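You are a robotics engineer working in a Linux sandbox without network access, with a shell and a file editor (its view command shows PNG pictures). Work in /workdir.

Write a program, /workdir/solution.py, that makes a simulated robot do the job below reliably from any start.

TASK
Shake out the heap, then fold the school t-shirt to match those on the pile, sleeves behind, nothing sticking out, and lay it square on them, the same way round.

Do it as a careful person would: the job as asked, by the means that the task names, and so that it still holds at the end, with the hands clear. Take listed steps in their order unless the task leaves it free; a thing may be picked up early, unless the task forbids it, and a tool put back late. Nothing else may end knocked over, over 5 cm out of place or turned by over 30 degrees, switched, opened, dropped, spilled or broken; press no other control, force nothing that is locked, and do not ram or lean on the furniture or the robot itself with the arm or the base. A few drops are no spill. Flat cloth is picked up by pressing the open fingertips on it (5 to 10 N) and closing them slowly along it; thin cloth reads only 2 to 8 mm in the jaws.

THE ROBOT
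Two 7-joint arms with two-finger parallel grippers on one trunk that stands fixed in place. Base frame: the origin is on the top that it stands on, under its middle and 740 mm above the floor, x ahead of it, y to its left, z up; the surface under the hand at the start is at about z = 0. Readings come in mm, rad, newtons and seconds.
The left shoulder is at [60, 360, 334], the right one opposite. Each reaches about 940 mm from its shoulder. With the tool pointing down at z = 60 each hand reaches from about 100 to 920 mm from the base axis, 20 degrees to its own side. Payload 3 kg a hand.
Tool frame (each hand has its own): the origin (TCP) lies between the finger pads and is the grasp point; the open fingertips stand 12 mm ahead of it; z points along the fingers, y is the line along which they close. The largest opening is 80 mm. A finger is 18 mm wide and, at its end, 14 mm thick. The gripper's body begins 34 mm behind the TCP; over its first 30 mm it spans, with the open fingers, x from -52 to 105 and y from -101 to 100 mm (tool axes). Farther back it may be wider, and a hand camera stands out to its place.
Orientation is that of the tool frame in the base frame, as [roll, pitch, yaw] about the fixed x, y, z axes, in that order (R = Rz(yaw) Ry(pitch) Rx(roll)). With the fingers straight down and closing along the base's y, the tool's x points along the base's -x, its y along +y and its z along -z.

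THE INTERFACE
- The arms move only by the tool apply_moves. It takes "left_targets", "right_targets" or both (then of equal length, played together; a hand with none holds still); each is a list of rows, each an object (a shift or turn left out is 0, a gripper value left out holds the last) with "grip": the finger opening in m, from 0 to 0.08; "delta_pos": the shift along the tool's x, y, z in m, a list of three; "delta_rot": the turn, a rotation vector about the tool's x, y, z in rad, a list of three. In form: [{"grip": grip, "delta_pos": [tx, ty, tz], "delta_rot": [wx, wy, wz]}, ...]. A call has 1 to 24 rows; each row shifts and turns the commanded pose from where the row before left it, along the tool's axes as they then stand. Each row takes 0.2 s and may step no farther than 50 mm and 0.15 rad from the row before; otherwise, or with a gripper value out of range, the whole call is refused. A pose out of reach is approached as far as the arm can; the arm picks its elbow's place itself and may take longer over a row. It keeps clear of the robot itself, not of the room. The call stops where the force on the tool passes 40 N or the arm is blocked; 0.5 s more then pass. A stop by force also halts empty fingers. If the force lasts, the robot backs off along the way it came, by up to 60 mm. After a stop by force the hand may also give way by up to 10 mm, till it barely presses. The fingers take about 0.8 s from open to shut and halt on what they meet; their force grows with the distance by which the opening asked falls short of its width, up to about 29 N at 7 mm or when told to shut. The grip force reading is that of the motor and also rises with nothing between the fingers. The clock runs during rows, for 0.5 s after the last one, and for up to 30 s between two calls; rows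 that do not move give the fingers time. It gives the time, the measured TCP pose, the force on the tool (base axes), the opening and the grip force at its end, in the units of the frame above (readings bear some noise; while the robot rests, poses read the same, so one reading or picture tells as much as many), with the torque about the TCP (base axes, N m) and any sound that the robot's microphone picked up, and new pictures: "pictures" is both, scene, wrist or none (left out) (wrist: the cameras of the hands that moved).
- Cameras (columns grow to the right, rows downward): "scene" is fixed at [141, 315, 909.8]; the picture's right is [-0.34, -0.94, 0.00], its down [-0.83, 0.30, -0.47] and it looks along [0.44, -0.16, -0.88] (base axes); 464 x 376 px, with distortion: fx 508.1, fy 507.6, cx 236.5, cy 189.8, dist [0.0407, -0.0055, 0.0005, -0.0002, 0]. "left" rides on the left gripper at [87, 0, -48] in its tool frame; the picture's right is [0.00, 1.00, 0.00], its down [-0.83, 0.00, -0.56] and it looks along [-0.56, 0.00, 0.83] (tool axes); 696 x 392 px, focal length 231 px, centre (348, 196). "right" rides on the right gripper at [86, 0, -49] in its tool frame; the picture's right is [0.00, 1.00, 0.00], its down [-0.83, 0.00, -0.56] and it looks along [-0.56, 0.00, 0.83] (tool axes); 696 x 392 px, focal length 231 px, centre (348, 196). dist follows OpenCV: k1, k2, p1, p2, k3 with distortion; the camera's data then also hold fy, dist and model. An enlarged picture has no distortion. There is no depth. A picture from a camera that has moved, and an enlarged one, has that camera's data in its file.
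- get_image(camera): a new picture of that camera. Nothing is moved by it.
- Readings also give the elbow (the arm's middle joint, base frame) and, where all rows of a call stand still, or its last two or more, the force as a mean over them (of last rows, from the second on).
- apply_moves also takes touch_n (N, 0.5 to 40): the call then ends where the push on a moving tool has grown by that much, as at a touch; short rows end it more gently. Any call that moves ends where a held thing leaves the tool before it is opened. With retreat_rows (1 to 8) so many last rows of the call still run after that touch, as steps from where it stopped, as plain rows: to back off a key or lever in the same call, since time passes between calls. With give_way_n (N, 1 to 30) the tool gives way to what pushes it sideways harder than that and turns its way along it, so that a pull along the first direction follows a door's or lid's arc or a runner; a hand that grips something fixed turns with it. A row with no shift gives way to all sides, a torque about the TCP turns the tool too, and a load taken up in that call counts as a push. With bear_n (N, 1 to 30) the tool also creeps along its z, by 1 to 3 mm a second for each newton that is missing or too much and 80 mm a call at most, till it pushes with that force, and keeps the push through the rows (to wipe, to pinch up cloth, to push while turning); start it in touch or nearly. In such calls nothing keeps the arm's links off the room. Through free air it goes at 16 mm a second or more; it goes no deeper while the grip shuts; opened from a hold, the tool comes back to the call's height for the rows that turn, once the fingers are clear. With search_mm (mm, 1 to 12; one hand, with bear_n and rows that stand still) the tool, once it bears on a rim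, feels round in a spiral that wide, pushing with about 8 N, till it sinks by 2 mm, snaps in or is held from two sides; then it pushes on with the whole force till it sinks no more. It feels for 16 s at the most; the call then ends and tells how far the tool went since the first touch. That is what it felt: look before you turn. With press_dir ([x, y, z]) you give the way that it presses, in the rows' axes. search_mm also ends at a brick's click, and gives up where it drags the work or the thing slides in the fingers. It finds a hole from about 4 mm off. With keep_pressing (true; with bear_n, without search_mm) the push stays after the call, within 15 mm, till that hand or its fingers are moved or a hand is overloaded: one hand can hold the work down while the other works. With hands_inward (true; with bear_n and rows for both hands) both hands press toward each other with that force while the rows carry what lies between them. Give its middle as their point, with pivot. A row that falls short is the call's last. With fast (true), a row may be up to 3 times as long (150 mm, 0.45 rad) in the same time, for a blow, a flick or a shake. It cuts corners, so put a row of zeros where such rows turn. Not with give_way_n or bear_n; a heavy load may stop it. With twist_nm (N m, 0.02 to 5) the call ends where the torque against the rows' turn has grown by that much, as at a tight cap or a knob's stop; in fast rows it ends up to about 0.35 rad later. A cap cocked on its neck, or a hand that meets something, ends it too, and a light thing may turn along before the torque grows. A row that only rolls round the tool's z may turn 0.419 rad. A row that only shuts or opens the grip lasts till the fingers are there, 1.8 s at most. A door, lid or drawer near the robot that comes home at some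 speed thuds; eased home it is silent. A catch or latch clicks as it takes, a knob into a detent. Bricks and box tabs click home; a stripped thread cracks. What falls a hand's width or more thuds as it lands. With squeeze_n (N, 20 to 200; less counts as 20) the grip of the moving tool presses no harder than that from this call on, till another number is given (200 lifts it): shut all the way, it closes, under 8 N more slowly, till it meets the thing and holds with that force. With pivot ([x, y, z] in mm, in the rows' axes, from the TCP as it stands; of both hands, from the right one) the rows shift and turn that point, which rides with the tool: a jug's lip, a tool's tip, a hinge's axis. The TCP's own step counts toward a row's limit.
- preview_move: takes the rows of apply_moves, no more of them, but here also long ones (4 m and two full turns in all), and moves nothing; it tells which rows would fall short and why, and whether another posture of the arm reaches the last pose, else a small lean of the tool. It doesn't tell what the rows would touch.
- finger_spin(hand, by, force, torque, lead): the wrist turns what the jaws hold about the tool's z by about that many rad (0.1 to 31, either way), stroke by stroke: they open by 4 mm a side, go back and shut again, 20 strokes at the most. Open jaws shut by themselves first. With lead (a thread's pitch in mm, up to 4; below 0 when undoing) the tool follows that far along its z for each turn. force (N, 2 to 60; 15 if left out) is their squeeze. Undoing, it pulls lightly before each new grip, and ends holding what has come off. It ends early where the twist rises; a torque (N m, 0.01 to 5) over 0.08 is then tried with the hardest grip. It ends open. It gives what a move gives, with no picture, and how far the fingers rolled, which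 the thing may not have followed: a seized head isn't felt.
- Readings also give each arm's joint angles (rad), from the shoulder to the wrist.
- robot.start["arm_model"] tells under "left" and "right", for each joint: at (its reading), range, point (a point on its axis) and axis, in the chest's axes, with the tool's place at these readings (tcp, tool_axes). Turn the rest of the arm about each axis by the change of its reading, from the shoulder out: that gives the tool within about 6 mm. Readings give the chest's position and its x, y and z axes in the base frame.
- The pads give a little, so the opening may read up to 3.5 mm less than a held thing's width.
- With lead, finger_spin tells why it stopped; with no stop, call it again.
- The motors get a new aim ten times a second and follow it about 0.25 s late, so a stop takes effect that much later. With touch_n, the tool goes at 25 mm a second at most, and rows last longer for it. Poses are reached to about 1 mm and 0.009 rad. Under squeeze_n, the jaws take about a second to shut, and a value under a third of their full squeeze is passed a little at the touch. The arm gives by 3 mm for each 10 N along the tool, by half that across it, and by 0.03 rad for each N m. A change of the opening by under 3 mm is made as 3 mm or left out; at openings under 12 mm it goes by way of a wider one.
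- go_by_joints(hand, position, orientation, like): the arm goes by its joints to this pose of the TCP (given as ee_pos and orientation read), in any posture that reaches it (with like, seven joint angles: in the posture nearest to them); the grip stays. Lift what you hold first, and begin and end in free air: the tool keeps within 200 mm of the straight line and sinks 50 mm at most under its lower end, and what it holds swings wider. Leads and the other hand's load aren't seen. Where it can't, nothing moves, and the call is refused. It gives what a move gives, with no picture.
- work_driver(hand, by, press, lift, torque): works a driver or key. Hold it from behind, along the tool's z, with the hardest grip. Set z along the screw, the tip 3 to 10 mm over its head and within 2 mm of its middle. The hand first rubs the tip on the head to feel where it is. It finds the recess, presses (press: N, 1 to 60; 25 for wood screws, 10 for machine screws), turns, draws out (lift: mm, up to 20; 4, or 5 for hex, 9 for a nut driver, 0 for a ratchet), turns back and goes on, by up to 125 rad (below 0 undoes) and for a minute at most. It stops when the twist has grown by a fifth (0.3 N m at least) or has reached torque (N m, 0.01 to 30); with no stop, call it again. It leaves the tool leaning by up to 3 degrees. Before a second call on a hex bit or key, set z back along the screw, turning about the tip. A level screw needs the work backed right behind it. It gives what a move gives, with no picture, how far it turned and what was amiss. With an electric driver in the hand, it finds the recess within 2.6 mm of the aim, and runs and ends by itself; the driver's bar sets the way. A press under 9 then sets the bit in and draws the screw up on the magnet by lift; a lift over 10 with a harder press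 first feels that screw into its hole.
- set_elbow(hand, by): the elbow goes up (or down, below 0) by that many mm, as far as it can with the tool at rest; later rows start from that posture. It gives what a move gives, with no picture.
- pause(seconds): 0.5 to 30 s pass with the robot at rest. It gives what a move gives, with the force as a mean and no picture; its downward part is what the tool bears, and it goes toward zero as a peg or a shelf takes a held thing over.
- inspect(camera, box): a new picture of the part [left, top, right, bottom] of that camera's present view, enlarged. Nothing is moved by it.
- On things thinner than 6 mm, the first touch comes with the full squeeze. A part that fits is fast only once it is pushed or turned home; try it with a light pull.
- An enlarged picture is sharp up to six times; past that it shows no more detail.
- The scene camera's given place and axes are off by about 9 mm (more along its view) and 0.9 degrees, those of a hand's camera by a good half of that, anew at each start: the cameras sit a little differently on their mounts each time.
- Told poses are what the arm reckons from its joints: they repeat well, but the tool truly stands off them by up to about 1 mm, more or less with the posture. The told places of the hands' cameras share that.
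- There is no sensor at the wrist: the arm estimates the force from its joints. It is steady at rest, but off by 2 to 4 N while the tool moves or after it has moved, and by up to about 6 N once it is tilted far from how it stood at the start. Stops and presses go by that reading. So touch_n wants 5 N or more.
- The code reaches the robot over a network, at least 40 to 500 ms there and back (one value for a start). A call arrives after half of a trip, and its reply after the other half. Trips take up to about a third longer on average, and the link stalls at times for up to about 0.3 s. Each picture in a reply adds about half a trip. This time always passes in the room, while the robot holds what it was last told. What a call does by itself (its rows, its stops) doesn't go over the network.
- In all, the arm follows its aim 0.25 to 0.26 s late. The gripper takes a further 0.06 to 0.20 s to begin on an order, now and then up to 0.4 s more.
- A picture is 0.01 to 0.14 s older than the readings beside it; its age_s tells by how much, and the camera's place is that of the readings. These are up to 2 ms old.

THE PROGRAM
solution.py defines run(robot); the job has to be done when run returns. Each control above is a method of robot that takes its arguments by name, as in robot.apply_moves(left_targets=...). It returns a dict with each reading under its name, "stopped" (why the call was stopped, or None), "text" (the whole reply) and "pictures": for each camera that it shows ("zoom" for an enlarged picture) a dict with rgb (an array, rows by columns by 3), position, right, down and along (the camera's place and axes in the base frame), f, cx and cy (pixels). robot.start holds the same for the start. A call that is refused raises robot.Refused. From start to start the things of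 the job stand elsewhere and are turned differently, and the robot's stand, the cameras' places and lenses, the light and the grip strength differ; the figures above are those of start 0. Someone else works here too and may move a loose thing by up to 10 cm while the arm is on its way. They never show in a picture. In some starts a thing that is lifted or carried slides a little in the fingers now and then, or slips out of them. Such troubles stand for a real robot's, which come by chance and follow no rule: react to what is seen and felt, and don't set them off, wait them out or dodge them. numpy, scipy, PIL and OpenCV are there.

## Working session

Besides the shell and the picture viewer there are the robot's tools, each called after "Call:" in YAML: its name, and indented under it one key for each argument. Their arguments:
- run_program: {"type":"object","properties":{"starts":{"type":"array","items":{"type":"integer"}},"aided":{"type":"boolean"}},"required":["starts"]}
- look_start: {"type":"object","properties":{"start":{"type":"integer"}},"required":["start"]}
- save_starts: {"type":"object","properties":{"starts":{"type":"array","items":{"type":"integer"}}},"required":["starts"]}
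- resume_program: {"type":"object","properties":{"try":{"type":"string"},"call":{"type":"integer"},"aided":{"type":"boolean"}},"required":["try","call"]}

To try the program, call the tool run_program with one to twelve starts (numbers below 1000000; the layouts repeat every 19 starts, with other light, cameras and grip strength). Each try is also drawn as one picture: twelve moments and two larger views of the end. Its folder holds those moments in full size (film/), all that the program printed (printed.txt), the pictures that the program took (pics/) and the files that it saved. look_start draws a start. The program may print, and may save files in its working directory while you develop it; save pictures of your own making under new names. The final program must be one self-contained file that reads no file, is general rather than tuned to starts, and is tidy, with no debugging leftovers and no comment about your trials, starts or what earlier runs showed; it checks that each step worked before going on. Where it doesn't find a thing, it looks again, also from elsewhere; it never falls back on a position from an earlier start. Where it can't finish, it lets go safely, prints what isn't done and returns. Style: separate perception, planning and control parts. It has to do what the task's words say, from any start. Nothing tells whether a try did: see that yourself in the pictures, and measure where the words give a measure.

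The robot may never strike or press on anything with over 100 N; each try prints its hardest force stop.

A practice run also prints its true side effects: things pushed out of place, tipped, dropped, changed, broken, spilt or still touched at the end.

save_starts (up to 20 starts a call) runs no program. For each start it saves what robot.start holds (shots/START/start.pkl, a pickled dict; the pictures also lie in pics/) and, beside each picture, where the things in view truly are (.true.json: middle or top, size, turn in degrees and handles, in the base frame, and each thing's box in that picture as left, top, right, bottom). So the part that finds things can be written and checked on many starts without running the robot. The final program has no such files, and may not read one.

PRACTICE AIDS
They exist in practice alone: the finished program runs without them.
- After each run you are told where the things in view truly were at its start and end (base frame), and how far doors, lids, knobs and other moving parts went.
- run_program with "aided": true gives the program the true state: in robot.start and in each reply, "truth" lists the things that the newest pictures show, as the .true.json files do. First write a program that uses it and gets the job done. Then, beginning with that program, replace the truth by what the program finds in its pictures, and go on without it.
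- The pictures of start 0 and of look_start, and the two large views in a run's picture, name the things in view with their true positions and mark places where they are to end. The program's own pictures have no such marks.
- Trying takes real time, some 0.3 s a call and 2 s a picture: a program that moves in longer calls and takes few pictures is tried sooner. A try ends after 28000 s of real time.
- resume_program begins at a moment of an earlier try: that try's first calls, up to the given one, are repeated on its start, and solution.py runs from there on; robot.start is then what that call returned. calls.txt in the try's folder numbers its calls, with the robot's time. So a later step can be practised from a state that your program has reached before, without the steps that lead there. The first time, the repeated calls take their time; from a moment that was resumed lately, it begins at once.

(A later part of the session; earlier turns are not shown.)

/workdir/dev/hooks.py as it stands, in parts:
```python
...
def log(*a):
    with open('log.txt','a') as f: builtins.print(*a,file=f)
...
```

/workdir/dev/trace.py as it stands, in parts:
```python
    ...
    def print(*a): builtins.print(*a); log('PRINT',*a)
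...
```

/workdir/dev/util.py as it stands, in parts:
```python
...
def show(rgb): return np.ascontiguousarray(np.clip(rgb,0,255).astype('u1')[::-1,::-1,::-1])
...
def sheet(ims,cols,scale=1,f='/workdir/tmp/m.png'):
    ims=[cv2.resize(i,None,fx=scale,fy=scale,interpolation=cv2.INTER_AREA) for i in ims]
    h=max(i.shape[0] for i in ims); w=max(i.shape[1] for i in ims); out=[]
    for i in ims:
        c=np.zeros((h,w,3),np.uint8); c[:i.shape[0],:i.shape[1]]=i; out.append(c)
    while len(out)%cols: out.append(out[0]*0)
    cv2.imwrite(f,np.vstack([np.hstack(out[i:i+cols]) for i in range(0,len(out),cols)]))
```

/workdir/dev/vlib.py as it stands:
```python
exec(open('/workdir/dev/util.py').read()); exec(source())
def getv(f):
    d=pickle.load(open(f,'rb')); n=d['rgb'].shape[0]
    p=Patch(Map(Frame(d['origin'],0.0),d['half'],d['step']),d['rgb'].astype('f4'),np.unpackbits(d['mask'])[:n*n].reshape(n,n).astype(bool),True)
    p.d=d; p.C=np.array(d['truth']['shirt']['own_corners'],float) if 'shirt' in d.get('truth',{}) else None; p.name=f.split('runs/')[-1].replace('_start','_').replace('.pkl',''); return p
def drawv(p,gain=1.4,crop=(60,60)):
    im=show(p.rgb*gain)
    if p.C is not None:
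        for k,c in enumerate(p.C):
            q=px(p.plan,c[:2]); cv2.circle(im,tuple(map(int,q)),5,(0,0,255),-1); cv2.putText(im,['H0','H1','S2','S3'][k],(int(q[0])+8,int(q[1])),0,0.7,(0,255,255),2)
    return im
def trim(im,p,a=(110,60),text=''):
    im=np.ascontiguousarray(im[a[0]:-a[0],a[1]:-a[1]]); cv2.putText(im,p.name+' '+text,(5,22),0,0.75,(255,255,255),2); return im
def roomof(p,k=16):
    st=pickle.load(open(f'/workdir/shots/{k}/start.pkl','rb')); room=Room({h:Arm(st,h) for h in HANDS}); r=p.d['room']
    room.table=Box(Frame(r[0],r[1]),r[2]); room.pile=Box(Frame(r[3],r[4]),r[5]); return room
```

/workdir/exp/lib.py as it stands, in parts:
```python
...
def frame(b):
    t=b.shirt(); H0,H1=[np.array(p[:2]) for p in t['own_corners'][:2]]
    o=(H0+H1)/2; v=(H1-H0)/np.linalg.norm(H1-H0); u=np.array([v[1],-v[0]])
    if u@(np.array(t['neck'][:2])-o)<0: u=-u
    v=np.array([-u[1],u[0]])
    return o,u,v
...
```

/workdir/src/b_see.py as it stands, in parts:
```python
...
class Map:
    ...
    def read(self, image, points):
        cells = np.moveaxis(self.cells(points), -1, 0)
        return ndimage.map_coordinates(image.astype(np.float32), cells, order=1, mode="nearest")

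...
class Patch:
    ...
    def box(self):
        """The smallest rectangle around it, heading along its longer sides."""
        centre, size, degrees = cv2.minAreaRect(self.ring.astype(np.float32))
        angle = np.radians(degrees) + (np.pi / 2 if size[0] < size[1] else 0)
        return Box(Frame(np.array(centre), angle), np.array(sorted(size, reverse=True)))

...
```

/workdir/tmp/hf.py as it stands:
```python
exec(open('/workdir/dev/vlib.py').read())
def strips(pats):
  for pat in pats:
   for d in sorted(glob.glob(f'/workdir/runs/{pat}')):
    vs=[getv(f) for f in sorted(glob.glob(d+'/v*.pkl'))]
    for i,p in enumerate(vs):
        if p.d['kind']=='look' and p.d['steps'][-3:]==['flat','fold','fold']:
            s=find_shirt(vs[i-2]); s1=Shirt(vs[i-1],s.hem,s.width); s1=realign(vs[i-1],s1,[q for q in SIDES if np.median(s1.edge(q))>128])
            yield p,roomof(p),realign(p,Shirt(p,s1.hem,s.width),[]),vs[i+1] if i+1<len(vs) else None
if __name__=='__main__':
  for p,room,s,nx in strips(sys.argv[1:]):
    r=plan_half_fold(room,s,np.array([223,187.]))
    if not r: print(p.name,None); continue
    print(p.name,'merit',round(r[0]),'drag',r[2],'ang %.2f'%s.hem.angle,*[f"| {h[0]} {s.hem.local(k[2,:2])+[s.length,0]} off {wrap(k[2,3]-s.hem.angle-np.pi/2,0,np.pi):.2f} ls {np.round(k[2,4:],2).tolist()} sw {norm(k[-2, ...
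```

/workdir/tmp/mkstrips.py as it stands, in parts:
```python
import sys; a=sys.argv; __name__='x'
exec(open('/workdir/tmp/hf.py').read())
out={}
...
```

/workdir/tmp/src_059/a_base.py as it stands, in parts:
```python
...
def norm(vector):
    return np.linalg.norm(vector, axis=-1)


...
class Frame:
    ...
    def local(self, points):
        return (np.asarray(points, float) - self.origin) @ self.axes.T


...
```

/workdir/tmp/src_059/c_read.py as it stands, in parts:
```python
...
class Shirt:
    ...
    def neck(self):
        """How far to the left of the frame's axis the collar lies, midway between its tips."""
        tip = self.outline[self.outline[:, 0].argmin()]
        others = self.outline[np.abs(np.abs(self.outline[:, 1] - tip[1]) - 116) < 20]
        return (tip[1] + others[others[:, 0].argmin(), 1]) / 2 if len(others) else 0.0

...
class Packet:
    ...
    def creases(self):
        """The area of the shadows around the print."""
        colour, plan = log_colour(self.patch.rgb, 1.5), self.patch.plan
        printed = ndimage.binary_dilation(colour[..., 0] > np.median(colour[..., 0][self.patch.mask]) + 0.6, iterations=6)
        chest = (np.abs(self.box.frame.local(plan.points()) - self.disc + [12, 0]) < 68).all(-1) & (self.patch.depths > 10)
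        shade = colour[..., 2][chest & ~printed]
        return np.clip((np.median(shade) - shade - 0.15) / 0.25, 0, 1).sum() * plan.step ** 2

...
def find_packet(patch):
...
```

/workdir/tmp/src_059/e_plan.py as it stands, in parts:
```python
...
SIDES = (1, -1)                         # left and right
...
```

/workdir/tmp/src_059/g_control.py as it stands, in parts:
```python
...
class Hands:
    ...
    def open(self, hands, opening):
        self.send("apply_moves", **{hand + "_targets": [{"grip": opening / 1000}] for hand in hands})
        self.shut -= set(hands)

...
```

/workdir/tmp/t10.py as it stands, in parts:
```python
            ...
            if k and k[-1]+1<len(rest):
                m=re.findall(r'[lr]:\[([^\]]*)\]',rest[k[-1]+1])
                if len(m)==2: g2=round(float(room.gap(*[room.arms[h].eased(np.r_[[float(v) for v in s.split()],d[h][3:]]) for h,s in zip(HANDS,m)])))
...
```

Call:
run_program:
  starts: [0,14,16,18]
  aided: true

```text
start 0: the program ran to its end; ended at 56 s after 21 calls; force stops 0; side effects: none; picture: runs/060_start0/film.png
truly, at the start (base frame, mm): blue school t-shirt middle [548.0, 330.0, 32.0], its own corners (two of the hem, then the upper outer ends) [[473.0, 358.0, 1.0], [543.0, 336.0, 1.0], [553.0, 220.0, 1.0], [528.0, 423.0, 1.0]], the middle of its top edge [615.0, 276.0, 5.0], 21% lying open; dial middle [800.0, -140.0, 208.0], turned to 0.0 degrees (shut 0.0, open 355.0); kitchen timer middle [800.0, -140.0, 177.0], turned 0.0 degrees; empty can middle [970.0, -100.0, 219.0], turned 0.0 degrees
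truly, at the end (base frame, mm): blue school t-shirt middle [548.0, 330.0, 32.0], its own corners (two of the hem, then the upper outer ends) [[473.0, 358.0, 1.0], [543.0, 336.0, 1.0], [553.0, 220.0, 1.0], [528.0, 423.0, 1.0]], the middle of its top edge [615.0, 276.0, 5.0], 21% lying open; folded school t-shirt middle [316.0, -461.0, 39.0], turned -98.0 degrees; laundry board middle [314.0, -458.0, 4.0], turned -100.0 degrees
truly, parts that move: dial turns from 0 (shut) to 355 (open) degrees: 0 at the start, 0 to 0 on the way, 0 at the end

start 14: the program ran to its end; ended at 48 s after 18 calls; force stops 0; side effects: none; picture: runs/060_start14/film.png
truly, at the start (base frame, mm): blue school t-shirt middle [554.0, 362.0, 32.0], its own corners (two of the hem, then the upper outer ends) [[475.0, 361.0, 1.0], [548.0, 366.0, 1.0], [599.0, 261.0, 1.0], [503.0, 442.0, 1.0]], the middle of its top edge [637.0, 336.0, 5.0], 21% lying open; dial middle [800.0, -140.0, 208.0], turned to 0.0 degrees (shut 0.0, open 355.0); kitchen timer middle [800.0, -140.0, 177.0], turned 0.0 degrees
truly, at the end (base frame, mm): blue school t-shirt middle [554.0, 362.0, 32.0], its own corners (two of the hem, then the upper outer ends) [[475.0, 361.0, 1.0], [548.0, 366.0, 1.0], [599.0, 261.0, 1.0], [503.0, 442.0, 1.0]], the middle of its top edge [637.0, 336.0, 5.0], 21% lying open; folded school t-shirt middle [318.0, -439.0, 39.0], turned -119.0 degrees
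truly, parts that move: dial turns from 0 (shut) to 355 (open) degrees: 0 at the start, 0 to 0 on the way, 0 at the end

start 16: the program ran to its end; ended at 49 s after 20 calls; force stops 0; side effects: none; picture: runs/060_start16/film.png
truly, at the start (base frame, mm): blue school t-shirt middle [557.0, 304.0, 32.0], its own corners (two of the hem, then the upper outer ends) [[479.0, 316.0, 1.0], [551.0, 309.0, 1.0], [585.0, 198.0, 1.0], [519.0, 391.0, 1.0]], the middle of its top edge [634.0, 265.0, 5.0], 21% lying open; dial middle [800.0, -140.0, 208.0], turned to 0.0 degrees (shut 0.0, open 355.0); kitchen timer middle [800.0, -140.0, 177.0], turned 0.0 degrees
truly, at the end (base frame, mm): blue school t-shirt middle [557.0, 304.0, 32.0], its own corners (two of the hem, then the upper outer ends) [[479.0, 316.0, 1.0], [551.0, 309.0, 1.0], [585.0, 198.0, 1.0], [519.0, 391.0, 1.0]], the middle of its top edge [634.0, 265.0, 5.0], 21% lying open; folded school t-shirt middle [315.0, -460.0, 39.0], turned -97.0 degrees; laundry board middle [312.0, -457.0, 4.0], turned -99.0 degrees
truly, parts that move: dial turns from 0 (shut) to 355 (open) degrees: 0 at the start, 0 to 0 on the way, 0 at the end

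start 18: the program ran to its end; ended at 51 s after 19 calls; force stops 0; side effects: none; picture: runs/060_start18/film.png
truly, at the start (base frame, mm): blue school t-shirt middle [538.0, 302.0, 32.0], its own corners (two of the hem, then the upper outer ends) [[458.0, 302.0, 1.0], [531.0, 306.0, 1.0], [582.0, 201.0, 1.0], [487.0, 382.0, 1.0]], the middle of its top edge [620.0, 275.0, 5.0], 21% lying open; dial middle [800.0, -140.0, 208.0], turned to 0.0 degrees (shut 0.0, open 355.0); kitchen timer middle [800.0, -140.0, 177.0], turned 0.0 degrees
truly, at the end (base frame, mm): blue school t-shirt middle [538.0, 302.0, 32.0], its own corners (two of the hem, then the upper outer ends) [[458.0, 302.0, 1.0], [531.0, 306.0, 1.0], [582.0, 201.0, 1.0], [487.0, 382.0, 1.0]], the middle of its top edge [620.0, 275.0, 5.0], 21% lying open; folded school t-shirt middle [315.0, -414.0, 39.0], turned -84.0 degrees
truly, parts that move: dial turns from 0 (shut) to 355 (open) degrees: 0 at the start, 0 to 0 on the way, 0 at the end
```

```bash
cd /workdir; for d in runs/060_*; do grep -v -E "^#" $d/log.txt | cut -c1-330; done; ls runs/060_*/blk*
```

```text
VARIANT 1
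   plan_half_fold 0.3s (22, {'left': [[209.0, 52.0], [502.0, 62.0]], 'right': [[221.0, -84.0], [499.0, -74.0]]}, 'drag', np.int64(108), 'fold', -197)
CASE 059_131 whole
    start l [1.4, 0.3, -0.37, 2.82, -0.68, -0.02, 0.19] el [118. 199. 612.] want [1.18, 0.29, 0.0, 2.87, 0.0, -0.06, -0.35] r [1.36, 0.31, -0.48, 2.82, -1.13, -0.06, 0.42] el [ 132. -207.  613.] want [1.11, 0.27, 0.0, 2.94, 0.0, -0.12, -0.5] gap 28
    end l [0.39, 0.54, 0.22, 2.44, 0.2, -0.18, -1.2] el [267. 256. 564.] want [0.57, 0.53, 0.0, 2.44, 0.0, -0.18, -0.97] r [0.97, 0.55, -0.25, 2.25, 1.64, 0.15, -2.46] el [ 209. -179.  562.] want [0.53, 0.53, 0.0, 2.46, 0.0, -0.19, -1.07] gap 72
CASE 059_131 steps
    start l [0.84, 0.3, 0.09, 2.74, -1.24, 0.12, 0.63] el [170. 227. 611.] want [1.18, 0.29, 0.0, 2.87, 0.0, -0.06, -0.35] r [1.5, 0.29, -0.45, 2.93, -0.29, -0.11, -0.24] el [ 107. -201.  615.] want [1.11, 0.27, 0.0, 2.94, 0.0, -0.12, -0.49] gap 28
    3 l [0.89, -0.58, 0.3, 2.85, 0.08, 0.81, -0.44] el [-27. 428. 641.] want [1.19, -0.56, 0.0, 2.85, 0.0, 0.8, -0.35] r [1.77, -0.84, -0.73, 2.88, -0.74, 1.04, 0.02] el [ 152. -539.  591.] want [1.11, -0.66, 0.0, 2.93, 0.0, 0.82, -0.5] gap 29
    4 l [0.92, -0.34, 0.1, 2.9, 0.23, 0.48, -0.72] el [ 37. 377. 659.] want [0.97, -0.34, 0.0, 2.9, 0.0, 0.46, -0.57] r [1.8, -0.66, -1.09, 2.9, -0.85, 0.67, -0.12] el [ 169. -503.  607.] want [0.9, -0.39, 0.0, 2.96, 0.0, 0.47, -0.71] gap 52
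    5 l [0.84, -0.31, 0.06, 2.84, 0.16, 0.46, -0.77] el [ 44. 371. 660.] want [0.87, -0.31, 0.0, 2.84, 0.0, 0.45, -0.66] r [1.79, -0.65, -1.14, 2.83, -0.87, 0.66, -0.2] el [ 169. -503.  606.] want [0.81, -0.34, 0.0, 2.89, 0.0, 0.45, -0.8] gap 57
    6 l [0.8, -0.18, 0.01, 2.78, 0.13, 0.35, -0.84] el [ 76. 342. 660.] want [0.78, -0.18, 0.0, 2.78, 0.0, 0.35, -0.76] r [1.87, -0.54, -1.3, 2.75, -0.92, 0.53, -0.24] el [ 178. -473.  617.] want [0.72, -0.2, 0.0, 2.82, 0.0, 0.33, -0.88] gap 60
    7 l [0.8, 0.01, -0.05, 2.7, 0.25, 0.18, -1.04] el [123. 301. 649.] want [0.7, 0.01, 0.0, 2.71, 0.0, 0.16, -0.84] r [2.2, -0.39, -1.71, 2.66, -0.94, 0.31, -0.29] el [ 203. -417.  622.] want [0.65, 0.0, 0.0, 2.74, 0.0, 0.15, -0.96] gap 64
    8 l [0.61, 0.27, 0.13, 2.57, 0.58, -0.0, -1.39] el [188. 258. 617.] want [0.63, 0.27, 0.0, 2.6, 0.0, -0.03, -0.91] r [2.57, -0.56, -2.17, 2.48, -1.35, 0.28, -0.05] el [ 270. -414.  578.] want [0.59, 0.26, 0.0, 2.62, 0.0, -0.03, -1.02] gap 69
    9 l [0.4, 0.55, 0.28, 2.4, 0.57, -0.17, -1.52] el [265. 249. 563.] want [0.57, 0.53, 0.0, 2.44, 0.0, -0.18, -0.97] r [2.55, -0.94, -2.2, 2.27, -1.77, 0.45, 0.1] el [ 332. -463.  482.] want [0.53, 0.53, 0.0, 2.46, 0.0, -0.2, -1.07] gap 72
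END
VARIANT 3
   plan_half_fold 0.2s (18, {'left': [[228.0, 139.0], [489.0, 138.0]], 'right': [[215.0, -8.0], [502.0, -9.0]]}, 'drag', np.int64(108), 'fold', -188)
CASE 058_117 whole
    start l [0.39, 0.24, 0.33, 2.87, -1.38, 0.24, 0.52] el [188. 278. 623.] want [1.04, 0.22, 0.0, 3.01, 0.0, -0.06, -0.53] r [1.41, 0.37, -0.3, 2.78, -0.39, -0.16, -0.05] el [ 115. -180.  601.] want [1.18, 0.35, 0.0, 2.8, 0.0, -0.17, -0.39] gap 39
    end l [2.47, -0.81, -2.28, 2.36, -1.81, 0.31, 0.12] el [307. 476. 513.] want [0.42, 0.48, 0.0, 2.58, 0.0, -0.26, -1.16] r [0.7, 0.59, 0.12, 2.23, 1.03, -0.06, -1.83] el [ 241. -196.  551.] want [0.65, 0.58, 0.0, 2.34, 0.0, -0.13, -0.92] gap 83
CASE 058_117 steps
    start l [0.8, 0.22, -0.05, 2.88, -1.28, 0.16, 0.46] el [167. 257. 625.] want [1.04, 0.22, 0.0, 3.01, 0.0, -0.06, -0.53] r [1.34, 0.36, -0.1, 2.79, 0.2, -0.16, -0.52] el [ 111. -179.  601.] want [1.19, 0.35, 0.0, 2.8, 0.0, -0.17, -0.39] gap 39
    3 l [0.88, -0.79, 0.14, 2.98, -0.06, 0.98, -0.56] el [-56. 480. 615.] want [1.04, -0.78, 0.0, 2.98, 0.0, 0.97, -0.54] r [1.89, -0.6, -0.77, 2.77, -0.68, 0.78, 0.09] el [ 155. -466.  628.] want [1.19, -0.46, 0.0, 2.81, 0.0, 0.64, -0.38] gap 42
    4 l [0.88, -0.45, -0.09, 2.97, 0.07, 0.7, -0.82] el [ 26. 413. 654.] want [0.78, -0.44, 0.0, 2.97, 0.0, 0.7, -0.79] r [2.04, -0.4, -1.1, 2.75, -0.57, 0.54, -0.13] el [ 166. -407.  639.] want [1.03, -0.21, 0.0, 2.78, 0.0, 0.46, -0.54] gap 53
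    5 l [0.84, -0.44, -0.15, 2.96, 0.04, 0.57, -0.91] el [ 29. 412. 655.] want [0.68, -0.43, 0.0, 2.96, 0.0, 0.57, -0.89] r [2.01, -0.38, -1.15, 2.69, -0.58, 0.52, -0.22] el [ 165. -406.  640.] want [0.94, -0.18, 0.0, 2.72, 0.0, 0.44, -0.63] gap 64
    6 l [0.84, -0.32, -0.22, 2.95, 0.06, 0.31, -1.02] el [ 58. 389. 659.] want [0.6, -0.31, 0.0, 2.95, 0.0, 0.31, -0.97] r [2.14, -0.28, -1.36, 2.64, -0.55, 0.41, -0.33] el [ 165. -375.  643.] want [0.86, -0.08, 0.0, 2.67, 0.0, 0.35, -0.72] gap 72
    7 l [1.04, -0.08, -0.42, 2.85, 0.36, 0.13, -1.31] el [114. 335. 655.] want [0.53, -0.07, 0.0, 2.86, 0.0, 0.11, -1.03] r [2.71, -0.28, -2.03, 2.55, -0.67, 0.27, -0.31] el [ 202. -344.  628.] want [0.78, 0.1, 0.0, 2.59, 0.0, 0.2, -0.79] gap 74
    8 l [1.04, 0.23, -0.35, 2.59, 1.34, 0.13, -2.2] el [159. 247. 624.] want [0.47, 0.2, 0.0, 2.74, 0.0, -0.09, -1.11] r [2.85, -0.56, -2.29, 2.36, -1.26, 0.3, 0.06] el [ 282. -361.  573.] want [0.71, 0.33, 0.0, 2.49, 0.0, 0.02, -0.85] gap 80
    9 l [0.93, 0.49, -0.31, 2.35, 1.81, 0.19, -2.68] el [210. 199. 575.] want [0.42, 0.48, 0.0, 2.58, 0.0, -0.27, -1.15] r [2.84, -0.87, -2.31, 2.15, -1.66, 0.4, 0.23] el [ 344. -386.  494.] want [0.66, 0.58, 0.0, 2.33, 0.0, -0.13, -0.91] gap 83
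END
VARIANT 2
   plan_half_fold 0.2s (15, {'left': [[246.0, 154.0], [509.0, 154.0]], 'right': [[237.0, 7.0], [518.0, 7.0]]}, 'drag', np.int64(115), 'fold', -193)
CASE 058_116 whole
    start l [1.3, 0.23, -0.46, 3.02, -0.26, -0.07, -0.46] el [133. 230. 625.] want [0.9, 0.21, 0.0, 3.02, 0.0, -0.08, -0.67] r [1.18, 0.35, -0.12, 2.65, -0.54, 0.1, 0.04] el [ 139. -191.  602.] want [1.17, 0.35, 0.0, 2.68, 0.0, 0.06, -0.4] gap 31
    end l [2.82, -0.63, -2.66, 2.31, -1.67, 0.03, 0.12] el [305. 401. 546.] want [0.36, 0.49, 0.0, 2.54, 0.0, -0.23, -1.2] r [0.63, 0.61, 0.11, 2.23, 0.48, -0.06, -1.36] el [ 256. -206.  545.] want [0.66, 0.61, 0.0, 2.25, 0.0, -0.08, -0.91] gap 83
CASE 058_116 steps
    start l [0.9, 0.24, -0.29, 2.9, -1.22, 0.02, 0.27] el [172. 256. 623.] want [0.9, 0.21, 0.0, 3.02, 0.0, -0.09, -0.67] r [1.36, 0.36, -0.23, 2.67, -0.25, 0.08, -0.18] el [ 118. -182.  602.] want [1.17, 0.35, 0.0, 2.68, 0.0, 0.07, -0.4] gap 30
    3 l [0.74, -0.82, 0.16, 2.97, 0.04, 1.0, -0.75] el [-77. 468. 610.] want [0.89, -0.81, 0.0, 2.97, 0.0, 1.0, -0.68] r [1.38, -0.36, -0.23, 2.66, -0.25, 0.81, -0.23] el [  71. -400.  658.] want [1.18, -0.35, 0.0, 2.66, 0.0, 0.78, -0.4] gap 33
    4 l [0.74, -0.46, -0.0, 2.96, 0.13, 0.73, -0.93] el [ 11. 405. 654.] want [0.71, -0.46, 0.0, 2.97, 0.0, 0.72, -0.86] r [1.43, -0.16, -0.4, 2.71, 0.0, 0.47, -0.55] el [  95. -340.  658.] want [1.02, -0.15, 0.0, 2.71, 0.0, 0.47, -0.55] gap 53
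    5 l [0.7, -0.45, -0.06, 2.97, 0.12, 0.55, -1.03] el [ 16. 405. 654.] want [0.61, -0.45, 0.0, 2.97, 0.0, 0.54, -0.96] r [1.37, -0.14, -0.44, 2.66, -0.01, 0.45, -0.64] el [ 101. -336.  657.] want [0.93, -0.12, 0.0, 2.66, 0.0, 0.45, -0.64] gap 65
    6 l [0.73, -0.31, -0.16, 2.92, 0.17, 0.34, -1.16] el [ 55. 382. 660.] want [0.53, -0.3, 0.0, 2.93, 0.0, 0.33, -1.04] r [1.35, -0.02, -0.49, 2.59, 0.09, 0.37, -0.79] el [ 112. -304.  652.] want [0.85, -0.02, 0.0, 2.59, 0.0, 0.37, -0.72] gap 72
    7 l [0.87, -0.08, -0.3, 2.82, 0.44, 0.17, -1.43] el [114. 334. 655.] want [0.47, -0.07, 0.0, 2.84, 0.0, 0.14, -1.1] r [1.27, 0.16, -0.43, 2.51, 0.4, 0.25, -1.09] el [ 130. -250.  633.] want [0.78, 0.15, 0.0, 2.52, 0.0, 0.22, -0.79] gap 77
    8 l [-0.11, 0.24, 0.6, 2.71, 0.3, -0.05, -1.44] el [205. 330. 625.] want [0.42, 0.21, 0.0, 2.72, 0.0, -0.07, -1.16] r [1.07, 0.39, -0.24, 2.36, 0.75, 0.13, -1.44] el [ 170. -199.  596.] want [0.72, 0.37, 0.0, 2.41, 0.0, 0.06, -0.85] gap 78
  TROUBLE stopped in row 1 (left hand): the arm was blocked (arm near the other arm); the commanded pose is now the measured one
    blocked l [-0.12, 0.24, 0.6, 2.71, 0.3, -0.05, -1.44] el [206. 330. 625.] want [0.42, 0.21, 0.0, 2.72, 0.0, -0.07, -1.16] r [1.07, 0.39, -0.24, 2.36, 0.75, 0.13, -1.44] el [ 171. -199.  596.] want [0.72, 0.37, 0.0, 2.41, 0.0, 0.06, -0.85] gap 78
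END
VARIANT 0
   plan_half_fold 0.3s (28, {'left': [[221.0, 114.0], [501.0, 99.0]], 'right': [[224.0, -37.0], [481.0, -52.0]]}, 'drag', np.int64(108), 'fold', -179)
CASE 059_127 whole
    start l [0.46, 0.28, 0.27, 2.79, -1.73, 0.14, 0.82] el [199. 268. 615.] want [1.06, 0.27, 0.0, 3.02, 0.0, -0.21, -0.57] r [1.28, 0.31, -0.26, 2.77, -0.69, 0.02, 0.2] el [ 131. -201.  610.] want [1.16, 0.31, 0.0, 2.81, 0.0, -0.02, -0.35] gap 44
  TROUBLE a hand fell short of its way
    blocked l [0.61, 0.11, 0.08, 2.68, 0.66, 0.1, -1.59] el [152. 287. 639.] want [0.56, 0.11, 0.0, 2.72, 0.0, 0.05, -1.07] r [-0.74, 0.89, 1.24, 2.43, -1.26, 0.65, -0.08] el [ 307. -480.  512.] want [0.62, 0.24, 0.0, 2.54, 0.0, 0.2, -0.9] gap 83
CASE 059_127 steps
    start l [0.9, 0.28, -0.15, 2.78, -1.71, 0.02, 0.84] el [173. 237. 615.] want [1.05, 0.26, 0.0, 3.01, 0.0, -0.2, -0.57] r [1.31, 0.31, -0.28, 2.78, -0.6, 0.02, 0.13] el [ 127. -199.  610.] want [1.16, 0.31, 0.0, 2.81, 0.0, -0.02, -0.36] gap 44
    3 l [0.9, -0.76, 0.15, 2.97, 0.02, 0.89, -0.62] el [-48. 476. 620.] want [1.06, -0.75, 0.0, 2.97, 0.0, 0.88, -0.57] r [1.2, -0.48, -0.07, 2.79, -0.19, 0.8, -0.24] el [  39. -431.  652.] want [1.16, -0.48, 0.0, 2.8, 0.0, 0.78, -0.35] gap 40
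    4 l [0.9, -0.44, -0.04, 2.96, 0.11, 0.62, -0.85] el [ 25. 410. 655.] want [0.84, -0.44, 0.0, 2.96, 0.0, 0.62, -0.79] r [1.26, -0.26, -0.26, 2.87, -0.02, 0.42, -0.51] el [  79. -372.  660.] want [1.0, -0.25, 0.0, 2.87, 0.0, 0.42, -0.52] gap 61
    5 l [0.86, -0.42, -0.1, 2.95, 0.1, 0.47, -0.95] el [ 32. 406. 656.] want [0.74, -0.41, 0.0, 2.95, 0.0, 0.46, -0.89] r [1.24, -0.24, -0.35, 2.8, 0.02, 0.44, -0.65] el [  87. -370.  659.] want [0.88, -0.23, 0.0, 2.8, 0.0, 0.43, -0.64] gap 73
    6 l [0.87, -0.26, -0.18, 2.87, 0.12, 0.35, -1.05] el [ 69. 372. 660.] want [0.66, -0.26, 0.0, 2.87, 0.0, 0.34, -0.96] r [1.26, -0.14, -0.45, 2.74, 0.15, 0.39, -0.84] el [ 103. -342.  657.] want [0.78, -0.12, 0.0, 2.74, 0.0, 0.38, -0.73] gap 75
    7 l [0.98, -0.04, -0.3, 2.77, 0.4, 0.18, -1.34] el [117. 318. 653.] want [0.59, -0.03, 0.0, 2.78, 0.0, 0.15, -1.03] r [1.28, 0.06, -0.5, 2.62, 0.52, 0.35, -1.23] el [ 124. -283.  645.] want [0.69, 0.06, 0.0, 2.65, 0.0, 0.29, -0.83] gap 80
    8 l [0.12, 0.26, 0.48, 2.65, 0.34, -0.03, -1.41] el [205. 304. 621.] want [0.53, 0.23, 0.0, 2.66, 0.0, -0.04, -1.1] r [1.22, 0.31, -0.47, 2.46, 0.92, 0.37, -1.6] el [ 152. -217.  613.] want [0.62, 0.27, 0.0, 2.53, 0.0, 0.18, -0.9] gap 83
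    9 l [0.17, 0.54, 0.37, 2.48, 0.26, -0.19, -1.45] el [280. 293. 566.] want [0.48, 0.51, 0.0, 2.49, 0.0, -0.2, -1.15] r [1.03, 0.53, -0.34, 2.28, 1.13, 0.39, -1.85] el [ 200. -180.  568.] want [0.55, 0.5, 0.0, 2.38, 0.0, 0.1, -0.97] gap 87
END
runs/060_start16/blk_steps.png
runs/060_start18/blk_whole.png
```

```bash
cd /workdir; for k in 123 126 132 133 128 129 135 136 137; do echo == $k; awk '/plan_lift/{f=1} f' runs/059_start$k/log.txt | awk '/ONPILE/{print; exit} {print}' | grep -E "HANGING|LAID|ONPILE|bear_n|plan_lift" | cut -c1-260;  awk '/HANGING/{f=1} f' runs/059_start$k/log.txt | grep -E "PREVIEW|^#" | head -3 | cut -c1-200; done
```

```text
== 123
   plan_lift 0.0s (53, {'left': array([504.6,  55.8,  23. ,   4.6,   0.1,  -0.2]), 'right': array([489.9, -84. ,  23. ,   1.5,   0.1,   0.2])}, np.float64(150.6178369847596))
#160 apply ['bear_n'] t=412/986 l:[505  55  17] F[ 0 -1  4] w7.9 q r:[489 -83  19] F[ 1 -1  6] w10.2 q 
   HANGING H0[-95  36 263] H1[-104  -54  247] S2[-120  -68  183] S3[-120  -35  213] N[-82  -9 248] C[-118   -6  185] top 278.0
   LAID H0[ 40  34 101] H1[ 30 -55  83] S2[-15 -75  67] S3[  1 -43  67] N[ 54 -11  90] C[-22  -7  68] top 116.0
   ONPILE H0[75 28 62] H1[ 64 -65  63] S2[-11 -72  71] S3[ 27 -42  71] N[121 -15  52] C[-2 -7 63] top 88.0
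#170 apply  t=428/1104 l:[ 366 -295   88] F[-1  1 -1] w7.9 q r:[ 361 -436   88] F[ 1 -1  0] w9.6 q 
#172 apply  t=431/1121 l:[ 366 -295   88] F[-1  2  0] w29.7 q r:[ 361 -436   87] F[ 1 -2 -1] w29.7 q 
#173 apply  t=433/1132 l:[ 411 -295  198] F[-1  1  0] w29.7 q r:[ 406 -435  198] F[ 3  2 -1] w29.7 q 
== 126
   plan_lift 0.0s (54, {'left': array([453.2,  37.9,  23. ,   4.8,   0.1,  -0.2]), 'right': array([ 462.8, -102. ,   23. ,    1.6,    0.1,    0.2])}, np.float64(147.81747165771503))
#108 apply ['bear_n'] t=267/703 l:[453  37  21] F[0 0 7] w9.0 q r:[ 463 -102   20] F[-1  0  9] w10.4 q 
   HANGING H0[-85  37 248] H1[-100  -32  250] S2[-107  -62  205] S3[-95  28 188] N[-79   0 240] C[-115    3  184] top 268.0
   LAID H0[ 43  38 101] H1[ 30 -33  90] S2[ 14 -66  58] S3[ 7 22 54] N[55  5 90] C[-20  -1  69] top 116.0
   ONPILE H0[82 33 61] H1[ 63 -37  64] S2[ 17 -70  60] S3[ 7 22 54] N[94 -1 51] C[-4 -1 65] top 88.0
#118 apply  t=280/835 l:[ 341 -428   88] F[ 0 -1  1] w7.7 q r:[ 318 -565   89] F[1 1 2] w9.5 q[ 0.3  0.  -1.   2.8  0.5  0.5 -2.5] 
#120 apply  t=281/847 l:[ 340 -428   88] F[ 0 -1  0] w29.6 q r:[ 318 -566   89] F[1 1 2] w29.6 q[ 0.3  0.  -1.   2.8  0.5  0.5 -2.5] 
#121 apply  t=283/859 l:[ 386 -435  197] F[2 0 0] w29.6 q r:[ 362 -572  198] F[2 0 0] w29.6 q 
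== 132
   plan_lift 0.0s (46, {'left': array([505.4, 126.6,  23. ,   4.8,   0.1,  -0.2]), 'right': array([522.5, -15.7,  23. ,   1.7,   0.1,   0.2])}, np.float64(149.23361530790345))
#103 apply ['bear_n'] t=267/629 l:[506 126  20] F[2 0 7] w6.8 q r:[522 -15  19] F[1 1 8] w8.8 q 
   HANGING H0[-56  42 259] H1[-77 -39 249] S2[-66  17 207] S3[-95  92 142] N[-47   2 244] C[-83   5 181] top 275.0
   LAID H0[35 38 90] H1[ 30 -42  85] S2[20 20 54] S3[-68  94  63] N[51  4 84] C[-27   3  68] top 117.0
   ONPILE H0[63 39 66] H1[ 52 -43  61] S2[21 22 55] S3[-68  94  64] N[107   8  51] C[-18   4  63] top 92.0
#113 apply  t=283/837 l:[ 338 -341   89] F[ 1  0 -2] w6.2 q r:[ 352 -484   88] F[1 0 1] w8.4 q 
#115 apply  t=290/881 l:[ 337 -341   88] F[ 1  0 -2] w30.1 q r:[ 352 -484   88] F[0 0 1] w30.4 q 
#116 apply  t=292/893 l:[ 382 -335  198] F[-1  0 -2] w30.1 q r:[ 396 -478  199] F[0 1 1] w30.4 q 
== 133
   plan_lift 0.0s (51, {'left': array([507.7,  79.1,  23. ,   4.8,   0.1,  -0.2]), 'right': array([518.6, -70.8,  23. ,   1.6,   0.1,   0.2])}, np.float64(161.25667106877603))
#130 apply ['bear_n'] t=306/767 l:[508  79  20] F[2 0 5] w8.3 q r:[518 -69  18] F[0 0 6] w7.0 q 
   HANGING H0[-109   31  258] H1[-101  -38  242] S2[-108  -48  205] S3[-145   88  199] N[-87   1 264] C[-125    5  187] top 284.0
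   LAID H0[49 37 73] H1[ 47 -50  65] S2[  4 -53  67] S3[-15  94  65] N[58  3 96] C[-26   5  66] top 109.0
   ONPILE H0[57 42 62] H1[ 50 -51  59] S2[  3 -52  70] S3[-15  96  65] N[114  10  51] C[-17   6  63] top 85.0
#140 apply  t=322/891 l:[ 360 -390   88] F[1 0 1] w6.7 q r:[ 338 -541   88] F[-1  1  1] w6.4 q[ 0.4 -0.  -1.   2.9  0.3  0.3 -2.3] 
#142 apply  t=328/934 l:[ 360 -390   88] F[ 1 -1  0] w29.8 q r:[ 338 -542   88] F[-1  0  1] w30.4 q[ 0.4 -0.  -1.   2.9  0.3  0.3 -2.3] 
#143 apply  t=330/945 l:[ 404 -397  197] F[ 1 -1  0] w29.8 q r:[ 382 -547  198] F[-2  0 -2] w30.4 q 
== 128
   plan_lift 0.0s (53, {'left': array([497.5,  96.4,  23. ,   4.7,   0.1,  -0.2]), 'right': array([495.6, -49.1,  23. ,   1.6,   0.1,   0.2])}, np.float64(151.52267874398552))
#119 apply ['bear_n'] t=263/633 l:[496  96  19] F[0 1 4] w9.1 q r:[496 -49  18] F[2 1 5] w9.4 q 
   HANGING H0[-111   31  268] H1[-115  -18  243] S2[-123  -11  244] S3[-121    5  241] N[-85  -3 247] C[-123   -3  200] top 284.0
   LAID H0[27 28 99] H1[ 33 -18  74] S2[ 24 -12  75] S3[24  4 76] N[53 -4 89] C[-12  -3  72] top 119.0
   ONPILE H0[65 24 66] H1[ 55 -20  57] S2[ 53 -24  67] S3[39  0 64] N[109 -18  51] C[10 -9 65] top 92.0
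#129 apply  t=276/770 l:[ 379 -388   89] F[0 1 0] w8.8 q r:[ 308 -514   88] F[2 2 2] w8.4 q 
#131 apply  t=278/783 l:[ 380 -387   88] F[ 0  1 -1] w29.7 q r:[ 308 -514   88] F[2 2 1] w29.4 q 
#132 apply  t=279/798 l:[ 417 -410  198] F[ 0  2 -1] w29.7 q[ 0.6  1.2  0.9  1.  -0.7  0.9 -0.9] r:[ 348 -537  198] F[ 1  0 -1] w29.4 q 
== 129
   plan_lift 0.0s (50, {'left': array([455.7,  80. ,  23. ,   4.8,   0.1,  -0.2]), 'right': array([470.7, -66.7,  23. ,   1.7,   0.1,   0.2])}, np.float64(158.56167182720094))
#110 apply ['bear_n'] t=280/685 l:[456  79  19] F[1 1 6] w8.6 q r:[471 -67  20] F[2 0 6] w7.9 q 
   HANGING H0[-81  39 264] H1[12 83 63] S2[-48 -20 163] S3[-78 -28 214] N[-57   3 247] C[-86  12 175] top 283.0
   LAID H0[36 40 95] H1[20 80 51] S2[  6 -22  53] S3[ 20 -32  58] N[59  4 85] C[-21   8  69] top 115.0
   ONPILE H0[76 36 63] H1[19 80 52] S2[  5 -22  54] S3[ 21 -34  59] N[83  7 51] C[-16   7  65] top 90.0
#121 apply  t=295/820 l:[ 328 -440   88] F[0 0 2] w8.1 q r:[ 353 -586   88] F[0 1 0] w7.6 q 
#123 apply  t=301/860 l:[ 328 -440   88] F[0 0 1] w30.1 q r:[ 353 -587   88] F[0 1 0] w30.4 q 
#124 apply  t=303/869 l:[ 372 -432  198] F[-1  0  0] w30.1 q r:[ 398 -577  198] F[ 1  1 -3] w30.4 q 
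== 135
   plan_lift 0.0s (54, {'left': array([432.2, 194. ,  23. ,   4.9,   0.1,  -0.2]), 'right': array([465.7,  50.8,  23. ,   1.8,   0.1,   0.2])}, np.float64(159.61598874155052))
#108 apply ['bear_n'] t=270/718 l:[433 194  20] F[2 0 6] w7.8 q[ 2.4 -0.7 -2.2  2.5 -0.9  0.5 -0.4] r:[466  53  21] F[3 1 5] w8.9 q 
   HANGING H0[-72  46 277] H1[10 52 51] S2[-82 -71 185] S3[-106   13  135] N[-81 -24 269] C[-99   8 167] top 299.0
   LAID H0[ 61  45 101] H1[ 9 52 51] S2[ 15 -43  51] S3[-57  15  80] N[ 46 -24  99] C[-26  10  71] top 130.0
   ONPILE H0[89 31 60] H1[ 9 52 51] S2[ 14 -43  51] S3[-60  15  80] N[ 85 -16  59] C[-25  10  68] top 99.0
#118 apply  t=287/857 l:[ 371 -246   88] F[0 1 0] w7.4 q r:[ 338 -389   89] F[-1  0  0] w7.1 q 
#120 apply  t=293/894 l:[ 371 -246   88] F[0 1 0] w30.4 q r:[ 338 -389   88] F[0 0 0] w30.1 q 
#121 apply  t=295/905 l:[ 415 -256  198] F[ 1  1 -1] w30.4 q r:[ 382 -399  197] F[ 0  0 -1] w30.0 q 
== 136
   plan_lift 0.0s (52, {'left': array([442.1, 137.2,  23. ,   4.8,   0.1,  -0.2]), 'right': array([455. , -12. ,  23. ,   1.7,   0.1,   0.2])}, np.float64(152.39657778351136))
#103 apply ['bear_n'] t=237/612 l:[442 136  19] F[2 0 7] w7.3 q r:[455 -11  19] F[-2  3  4] w8.0 q 
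   HANGING H0[-76  47 251] H1[-109  -44  251] S2[-121  -86  199] S3[-122   70  175] N[-80  -6 244] C[-116   -7  190] top 286.0
   LAID H0[60 50 93] H1[ 34 -43  86] S2[ -2 -86  59] S3[-29  76  66] N[60 -7 94] C[-19  -3  68] top 130.0
   ONPILE H0[78 41 59] H1[ 58 -42  66] S2[ -4 -88  60] S3[-30  76  66] N[92 -1 51] C[-15  -3  65] top 94.0
#114 apply  t=251/748 l:[ 297 -225   88] F[-2 -2  0] w6.6 q r:[ 341 -369   87] F[0 1 2] w7.3 q 
#116 apply  t=252/758 l:[ 297 -225   88] F[-1 -1 -1] w29.7 q r:[ 341 -369   87] F[0 0 2] w29.4 q 
#117 apply  t=254/771 l:[ 340 -211  197] F[-2 -2 -2] w29.7 q r:[ 383 -356  198] F[0 1 0] w29.4 q 
== 137
   plan_lift 0.0s (51, {'left': array([457.2, 160.1,  23. ,   4.8,   0.1,  -0.2]), 'right': array([468.9,  20.7,  23. ,   1.7,   0.1,   0.2])}, np.float64(151.83807961447428))
#103 apply ['bear_n'] t=226/608 l:[458 158  19] F[ 3 -2  6] w10.0 q r:[470  22  20] F[2 1 7] w10.5 q 
   HANGING H0[-106   31  253] H1[-105  -53  243] S2[-106  -20  204] S3[-125   44  222] N[-85 -21 262] C[-120   -6  186] top 276.0
   LAID H0[39 32 81] H1[ 33 -55  75] S2[ 12 -26  59] S3[16 44 59] N[ 51 -21  98] C[-19  -8  67] top 116.0
   ONPILE H0[69 39 58] H1[ 48 -60  62] S2[ 17 -25  62] S3[18 47 65] N[119 -24  51] C[ -5 -10  64] top 90.0
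#113 apply  t=240/753 l:[ 310 -210   88] F[ 0 -1 -2] w9.2 q r:[ 357 -343   87] F[3 0 1] w9.7 q 
#115 apply  t=245/800 l:[ 310 -210   88] F[ 0 -1 -3] w30.2 q r:[ 357 -343   87] F[ 3 -1  0] w29.7 q 
#116 apply  t=247/813 l:[ 352 -195  198] F[ 1 -2 -1] w30.2 q r:[ 400 -327  198] F[ 2 -1  1] w29.7 q 
```

```bash
cd /workdir; cat > tmp/cr.py <<'E'
import sys,re; a=sys.argv; __name__='x'
exec(open('/workdir/tmp/hf.py').read())
rows=[]; ims=[]
for p,room,s,nx in strips(a[1:]):
    if nx is None or find_packet(nx) is None: continue
    q=find_packet(nx); L=open('/workdir/runs/'+p.name.split('/')[0].replace('_','_start')+'/log.txt').read(); L=L[L.index('LOOK '+p.name[-3:]):L.index('LOOK '+nx.name[-3:])]
    if 'blocked' in L: continue
    w=re.findall(r'w([\d.]+) q',[l for l in L.split('\n') if 'bear_n' in l][-1]); mv=[l for l in L[L.index('PREVIEW'):].split('\n') if l.startswith('#')]
    P=[np.array([list(map(int,x.split())) for x in re.findall(r'[lr]:\[([^\]]*)\]',l)]) for l in mv[:3]]; w2=re.findall(r'w([\d.]+) q',mv[0])
    drag=re.search(r"'drag', (?:np.int64\()?(\d+)",L).group(1); v=q.box.frame.local(nx.ring)
    tips=[v[(sd*v[:,1]>20),0].max()-q.box.size[0]/2 for sd in SIDES]; t=p.d['truth']['shirt']['top_z']
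    rows.append((q.creases(),f"{p.name} crease {q.creases():5.0f} w {w} {w2} sweep {norm((P[2]-P[0])[:,:2]).round()} drag {drag} span {norm(P[0][0]-P[0][1]):.0f} hands {q.box.frame.local(P[0][:,:2]).round().tolist()} striptop {t} top {nx.d['truth']['shirt']['top_z']} neck {s.neck():.0f} W {q.box.size[1]:.0f}"))
    im=show(nx.rgb*1.25); n=im.shape[0]//2; im=np.ascontiguousarray(im[n-135:n+135,n-120:n+120]); cv2.putText(im,p.name[:7],(4,14),0,0.5,(0,0,0),2)
    i2=show(p.rgb*1.25); n=i2.shape[0]//2; ims.append((q.creases(),np.vstack([im,i2[n+230:n-10:-1,n-120:n+120]])))
for c,r in sorted(rows): print(r)
sheet([i for _,i in sorted(ims,key=lambda t:t[0])],7,1.1)
E
python tmp/cr.py '058_*' '059_*'
```

```text
058_114/v08 crease    13 w ['3.6', '4.8'] ['3.6', '4.8'] sweep [52. 51.] drag 60 span 148 hands [[56.0, 73.0], [65.0, -75.0]] striptop 41.0 top 39.0 neck -8 W 181
059_129/v06 crease    49 w ['4.0', '7.0'] ['3.8', '4.1'] sweep [53. 38.] drag 108 span 157 hands [[64.0, 84.0], [68.0, -73.0]] striptop 29.0 top 39.0 neck 9 W 191
058_111/v06 crease    99 w ['4.2', '6.4'] ['3.9', '4.3'] sweep [52. 38.] drag 36 span 142 hands [[47.0, 72.0], [59.0, -70.0]] striptop 39.0 top 43.0 neck -6 W 177
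058_112/v08 crease   106 w ['4.0', '2.2'] ['4.0', '1.8'] sweep [52. 40.] drag 60 span 155 hands [[57.0, 78.0], [60.0, -78.0]] striptop 40.0 top 53.0 neck 5 W 189
058_110/v06 crease   117 w ['3.6', '3.8'] ['3.6', '3.8'] sweep [52. 39.] drag 72 span 149 hands [[55.0, 74.0], [70.0, -74.0]] striptop 32.0 top 42.0 neck -6 W 195
058_120/v07 crease   127 w ['4.5', '4.5'] ['4.6', '4.3'] sweep [51. 40.] drag 48 span 150 hands [[56.0, 66.0], [55.0, -84.0]] striptop 36.0 top 38.0 neck -6 W 194
058_109/v08 crease   173 w ['3.8', '4.2'] ['3.8', '3.8'] sweep [51. 40.] drag 60 span 139 hands [[58.0, 68.0], [62.0, -71.0]] striptop 37.0 top 45.0 neck -2 W 175
058_108/v06 crease   206 w ['4.3', '3.9'] ['4.3', '3.9'] sweep [51. 40.] drag 60 span 137 hands [[52.0, 64.0], [71.0, -72.0]] striptop 49.0 top 42.0 neck -15 W 187
059_132/v06 crease   218 w ['5.1', '5.9'] ['2.6', '5.3'] sweep [55. 42.] drag 84 span 148 hands [[58.0, 76.0], [58.0, -72.0]] striptop 37.0 top 39.0 neck 3 W 187
058_113/v08 crease   248 w ['4.6', '3.8'] ['4.4', '3.8'] sweep [52. 52.] drag 60 span 143 hands [[57.0, 74.0], [66.0, -69.0]] striptop 33.0 top 45.0 neck 3 W 179
059_126/v06 crease   271 w ['3.6', '4.9'] ['3.6', '4.9'] sweep [51. 39.] drag 84 span 153 hands [[65.0, 80.0], [66.0, -73.0]] striptop 35.0 top 39.0 neck 3 W 184
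058_118/v06 crease   288 w ['2.4', '4.1'] ['2.2', '4.1'] sweep [52. 52.] drag 84 span 160 hands [[61.0, 78.0], [77.0, -81.0]] striptop 38.0 top 41.0 neck -2 W 199
059_133/v08 crease   290 w ['2.9', '7.0'] ['2.6', '4.8'] sweep [51. 51.] drag 72 span 156 hands [[71.0, 82.0], [62.0, -74.0]] striptop 37.0 top 41.0 neck -2 W 194
059_123/v10 crease   292 w ['4.6', '3.6'] ['4.0', '3.3'] sweep [39. 51.] drag 72 span 142 hands [[76.0, 69.0], [80.0, -73.0]] striptop 51.0 top 44.0 neck -2 W 185
058_122/v10 crease   292 w ['3.7', '4.1'] ['2.4', '3.7'] sweep [39. 52.] drag 60 span 153 hands [[66.0, 81.0], [60.0, -72.0]] striptop 40.0 top 38.0 neck -4 W 196
059_137/v06 crease   323 w ['3.2', '4.9'] ['3.0', '3.8'] sweep [51. 39.] drag 115 span 147 hands [[69.0, 66.0], [78.0, -80.0]] striptop 35.0 top 42.0 neck -6 W 184
059_135/v06 crease   374 w ['3.6', '4.1'] ['3.4', '4.0'] sweep [50. 53.] drag 108 span 154 hands [[68.0, 68.0], [76.0, -86.0]] striptop 56.0 top 42.0 neck -4 W 191
059_136/v06 crease   468 w ['2.4', '3.5'] ['2.4', '3.5'] sweep [53. 52.] drag 108 span 151 hands [[70.0, 80.0], [76.0, -71.0]] striptop 37.0 top 41.0 neck -5 W 194
059_128/v07 crease   722 w ['3.5', '3.8'] ['3.5', '3.5'] sweep [52. 50.] drag 96 span 146 hands [[76.0, 73.0], [77.0, -73.0]] striptop 42.0 top 45.0 neck -11 W 189
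```

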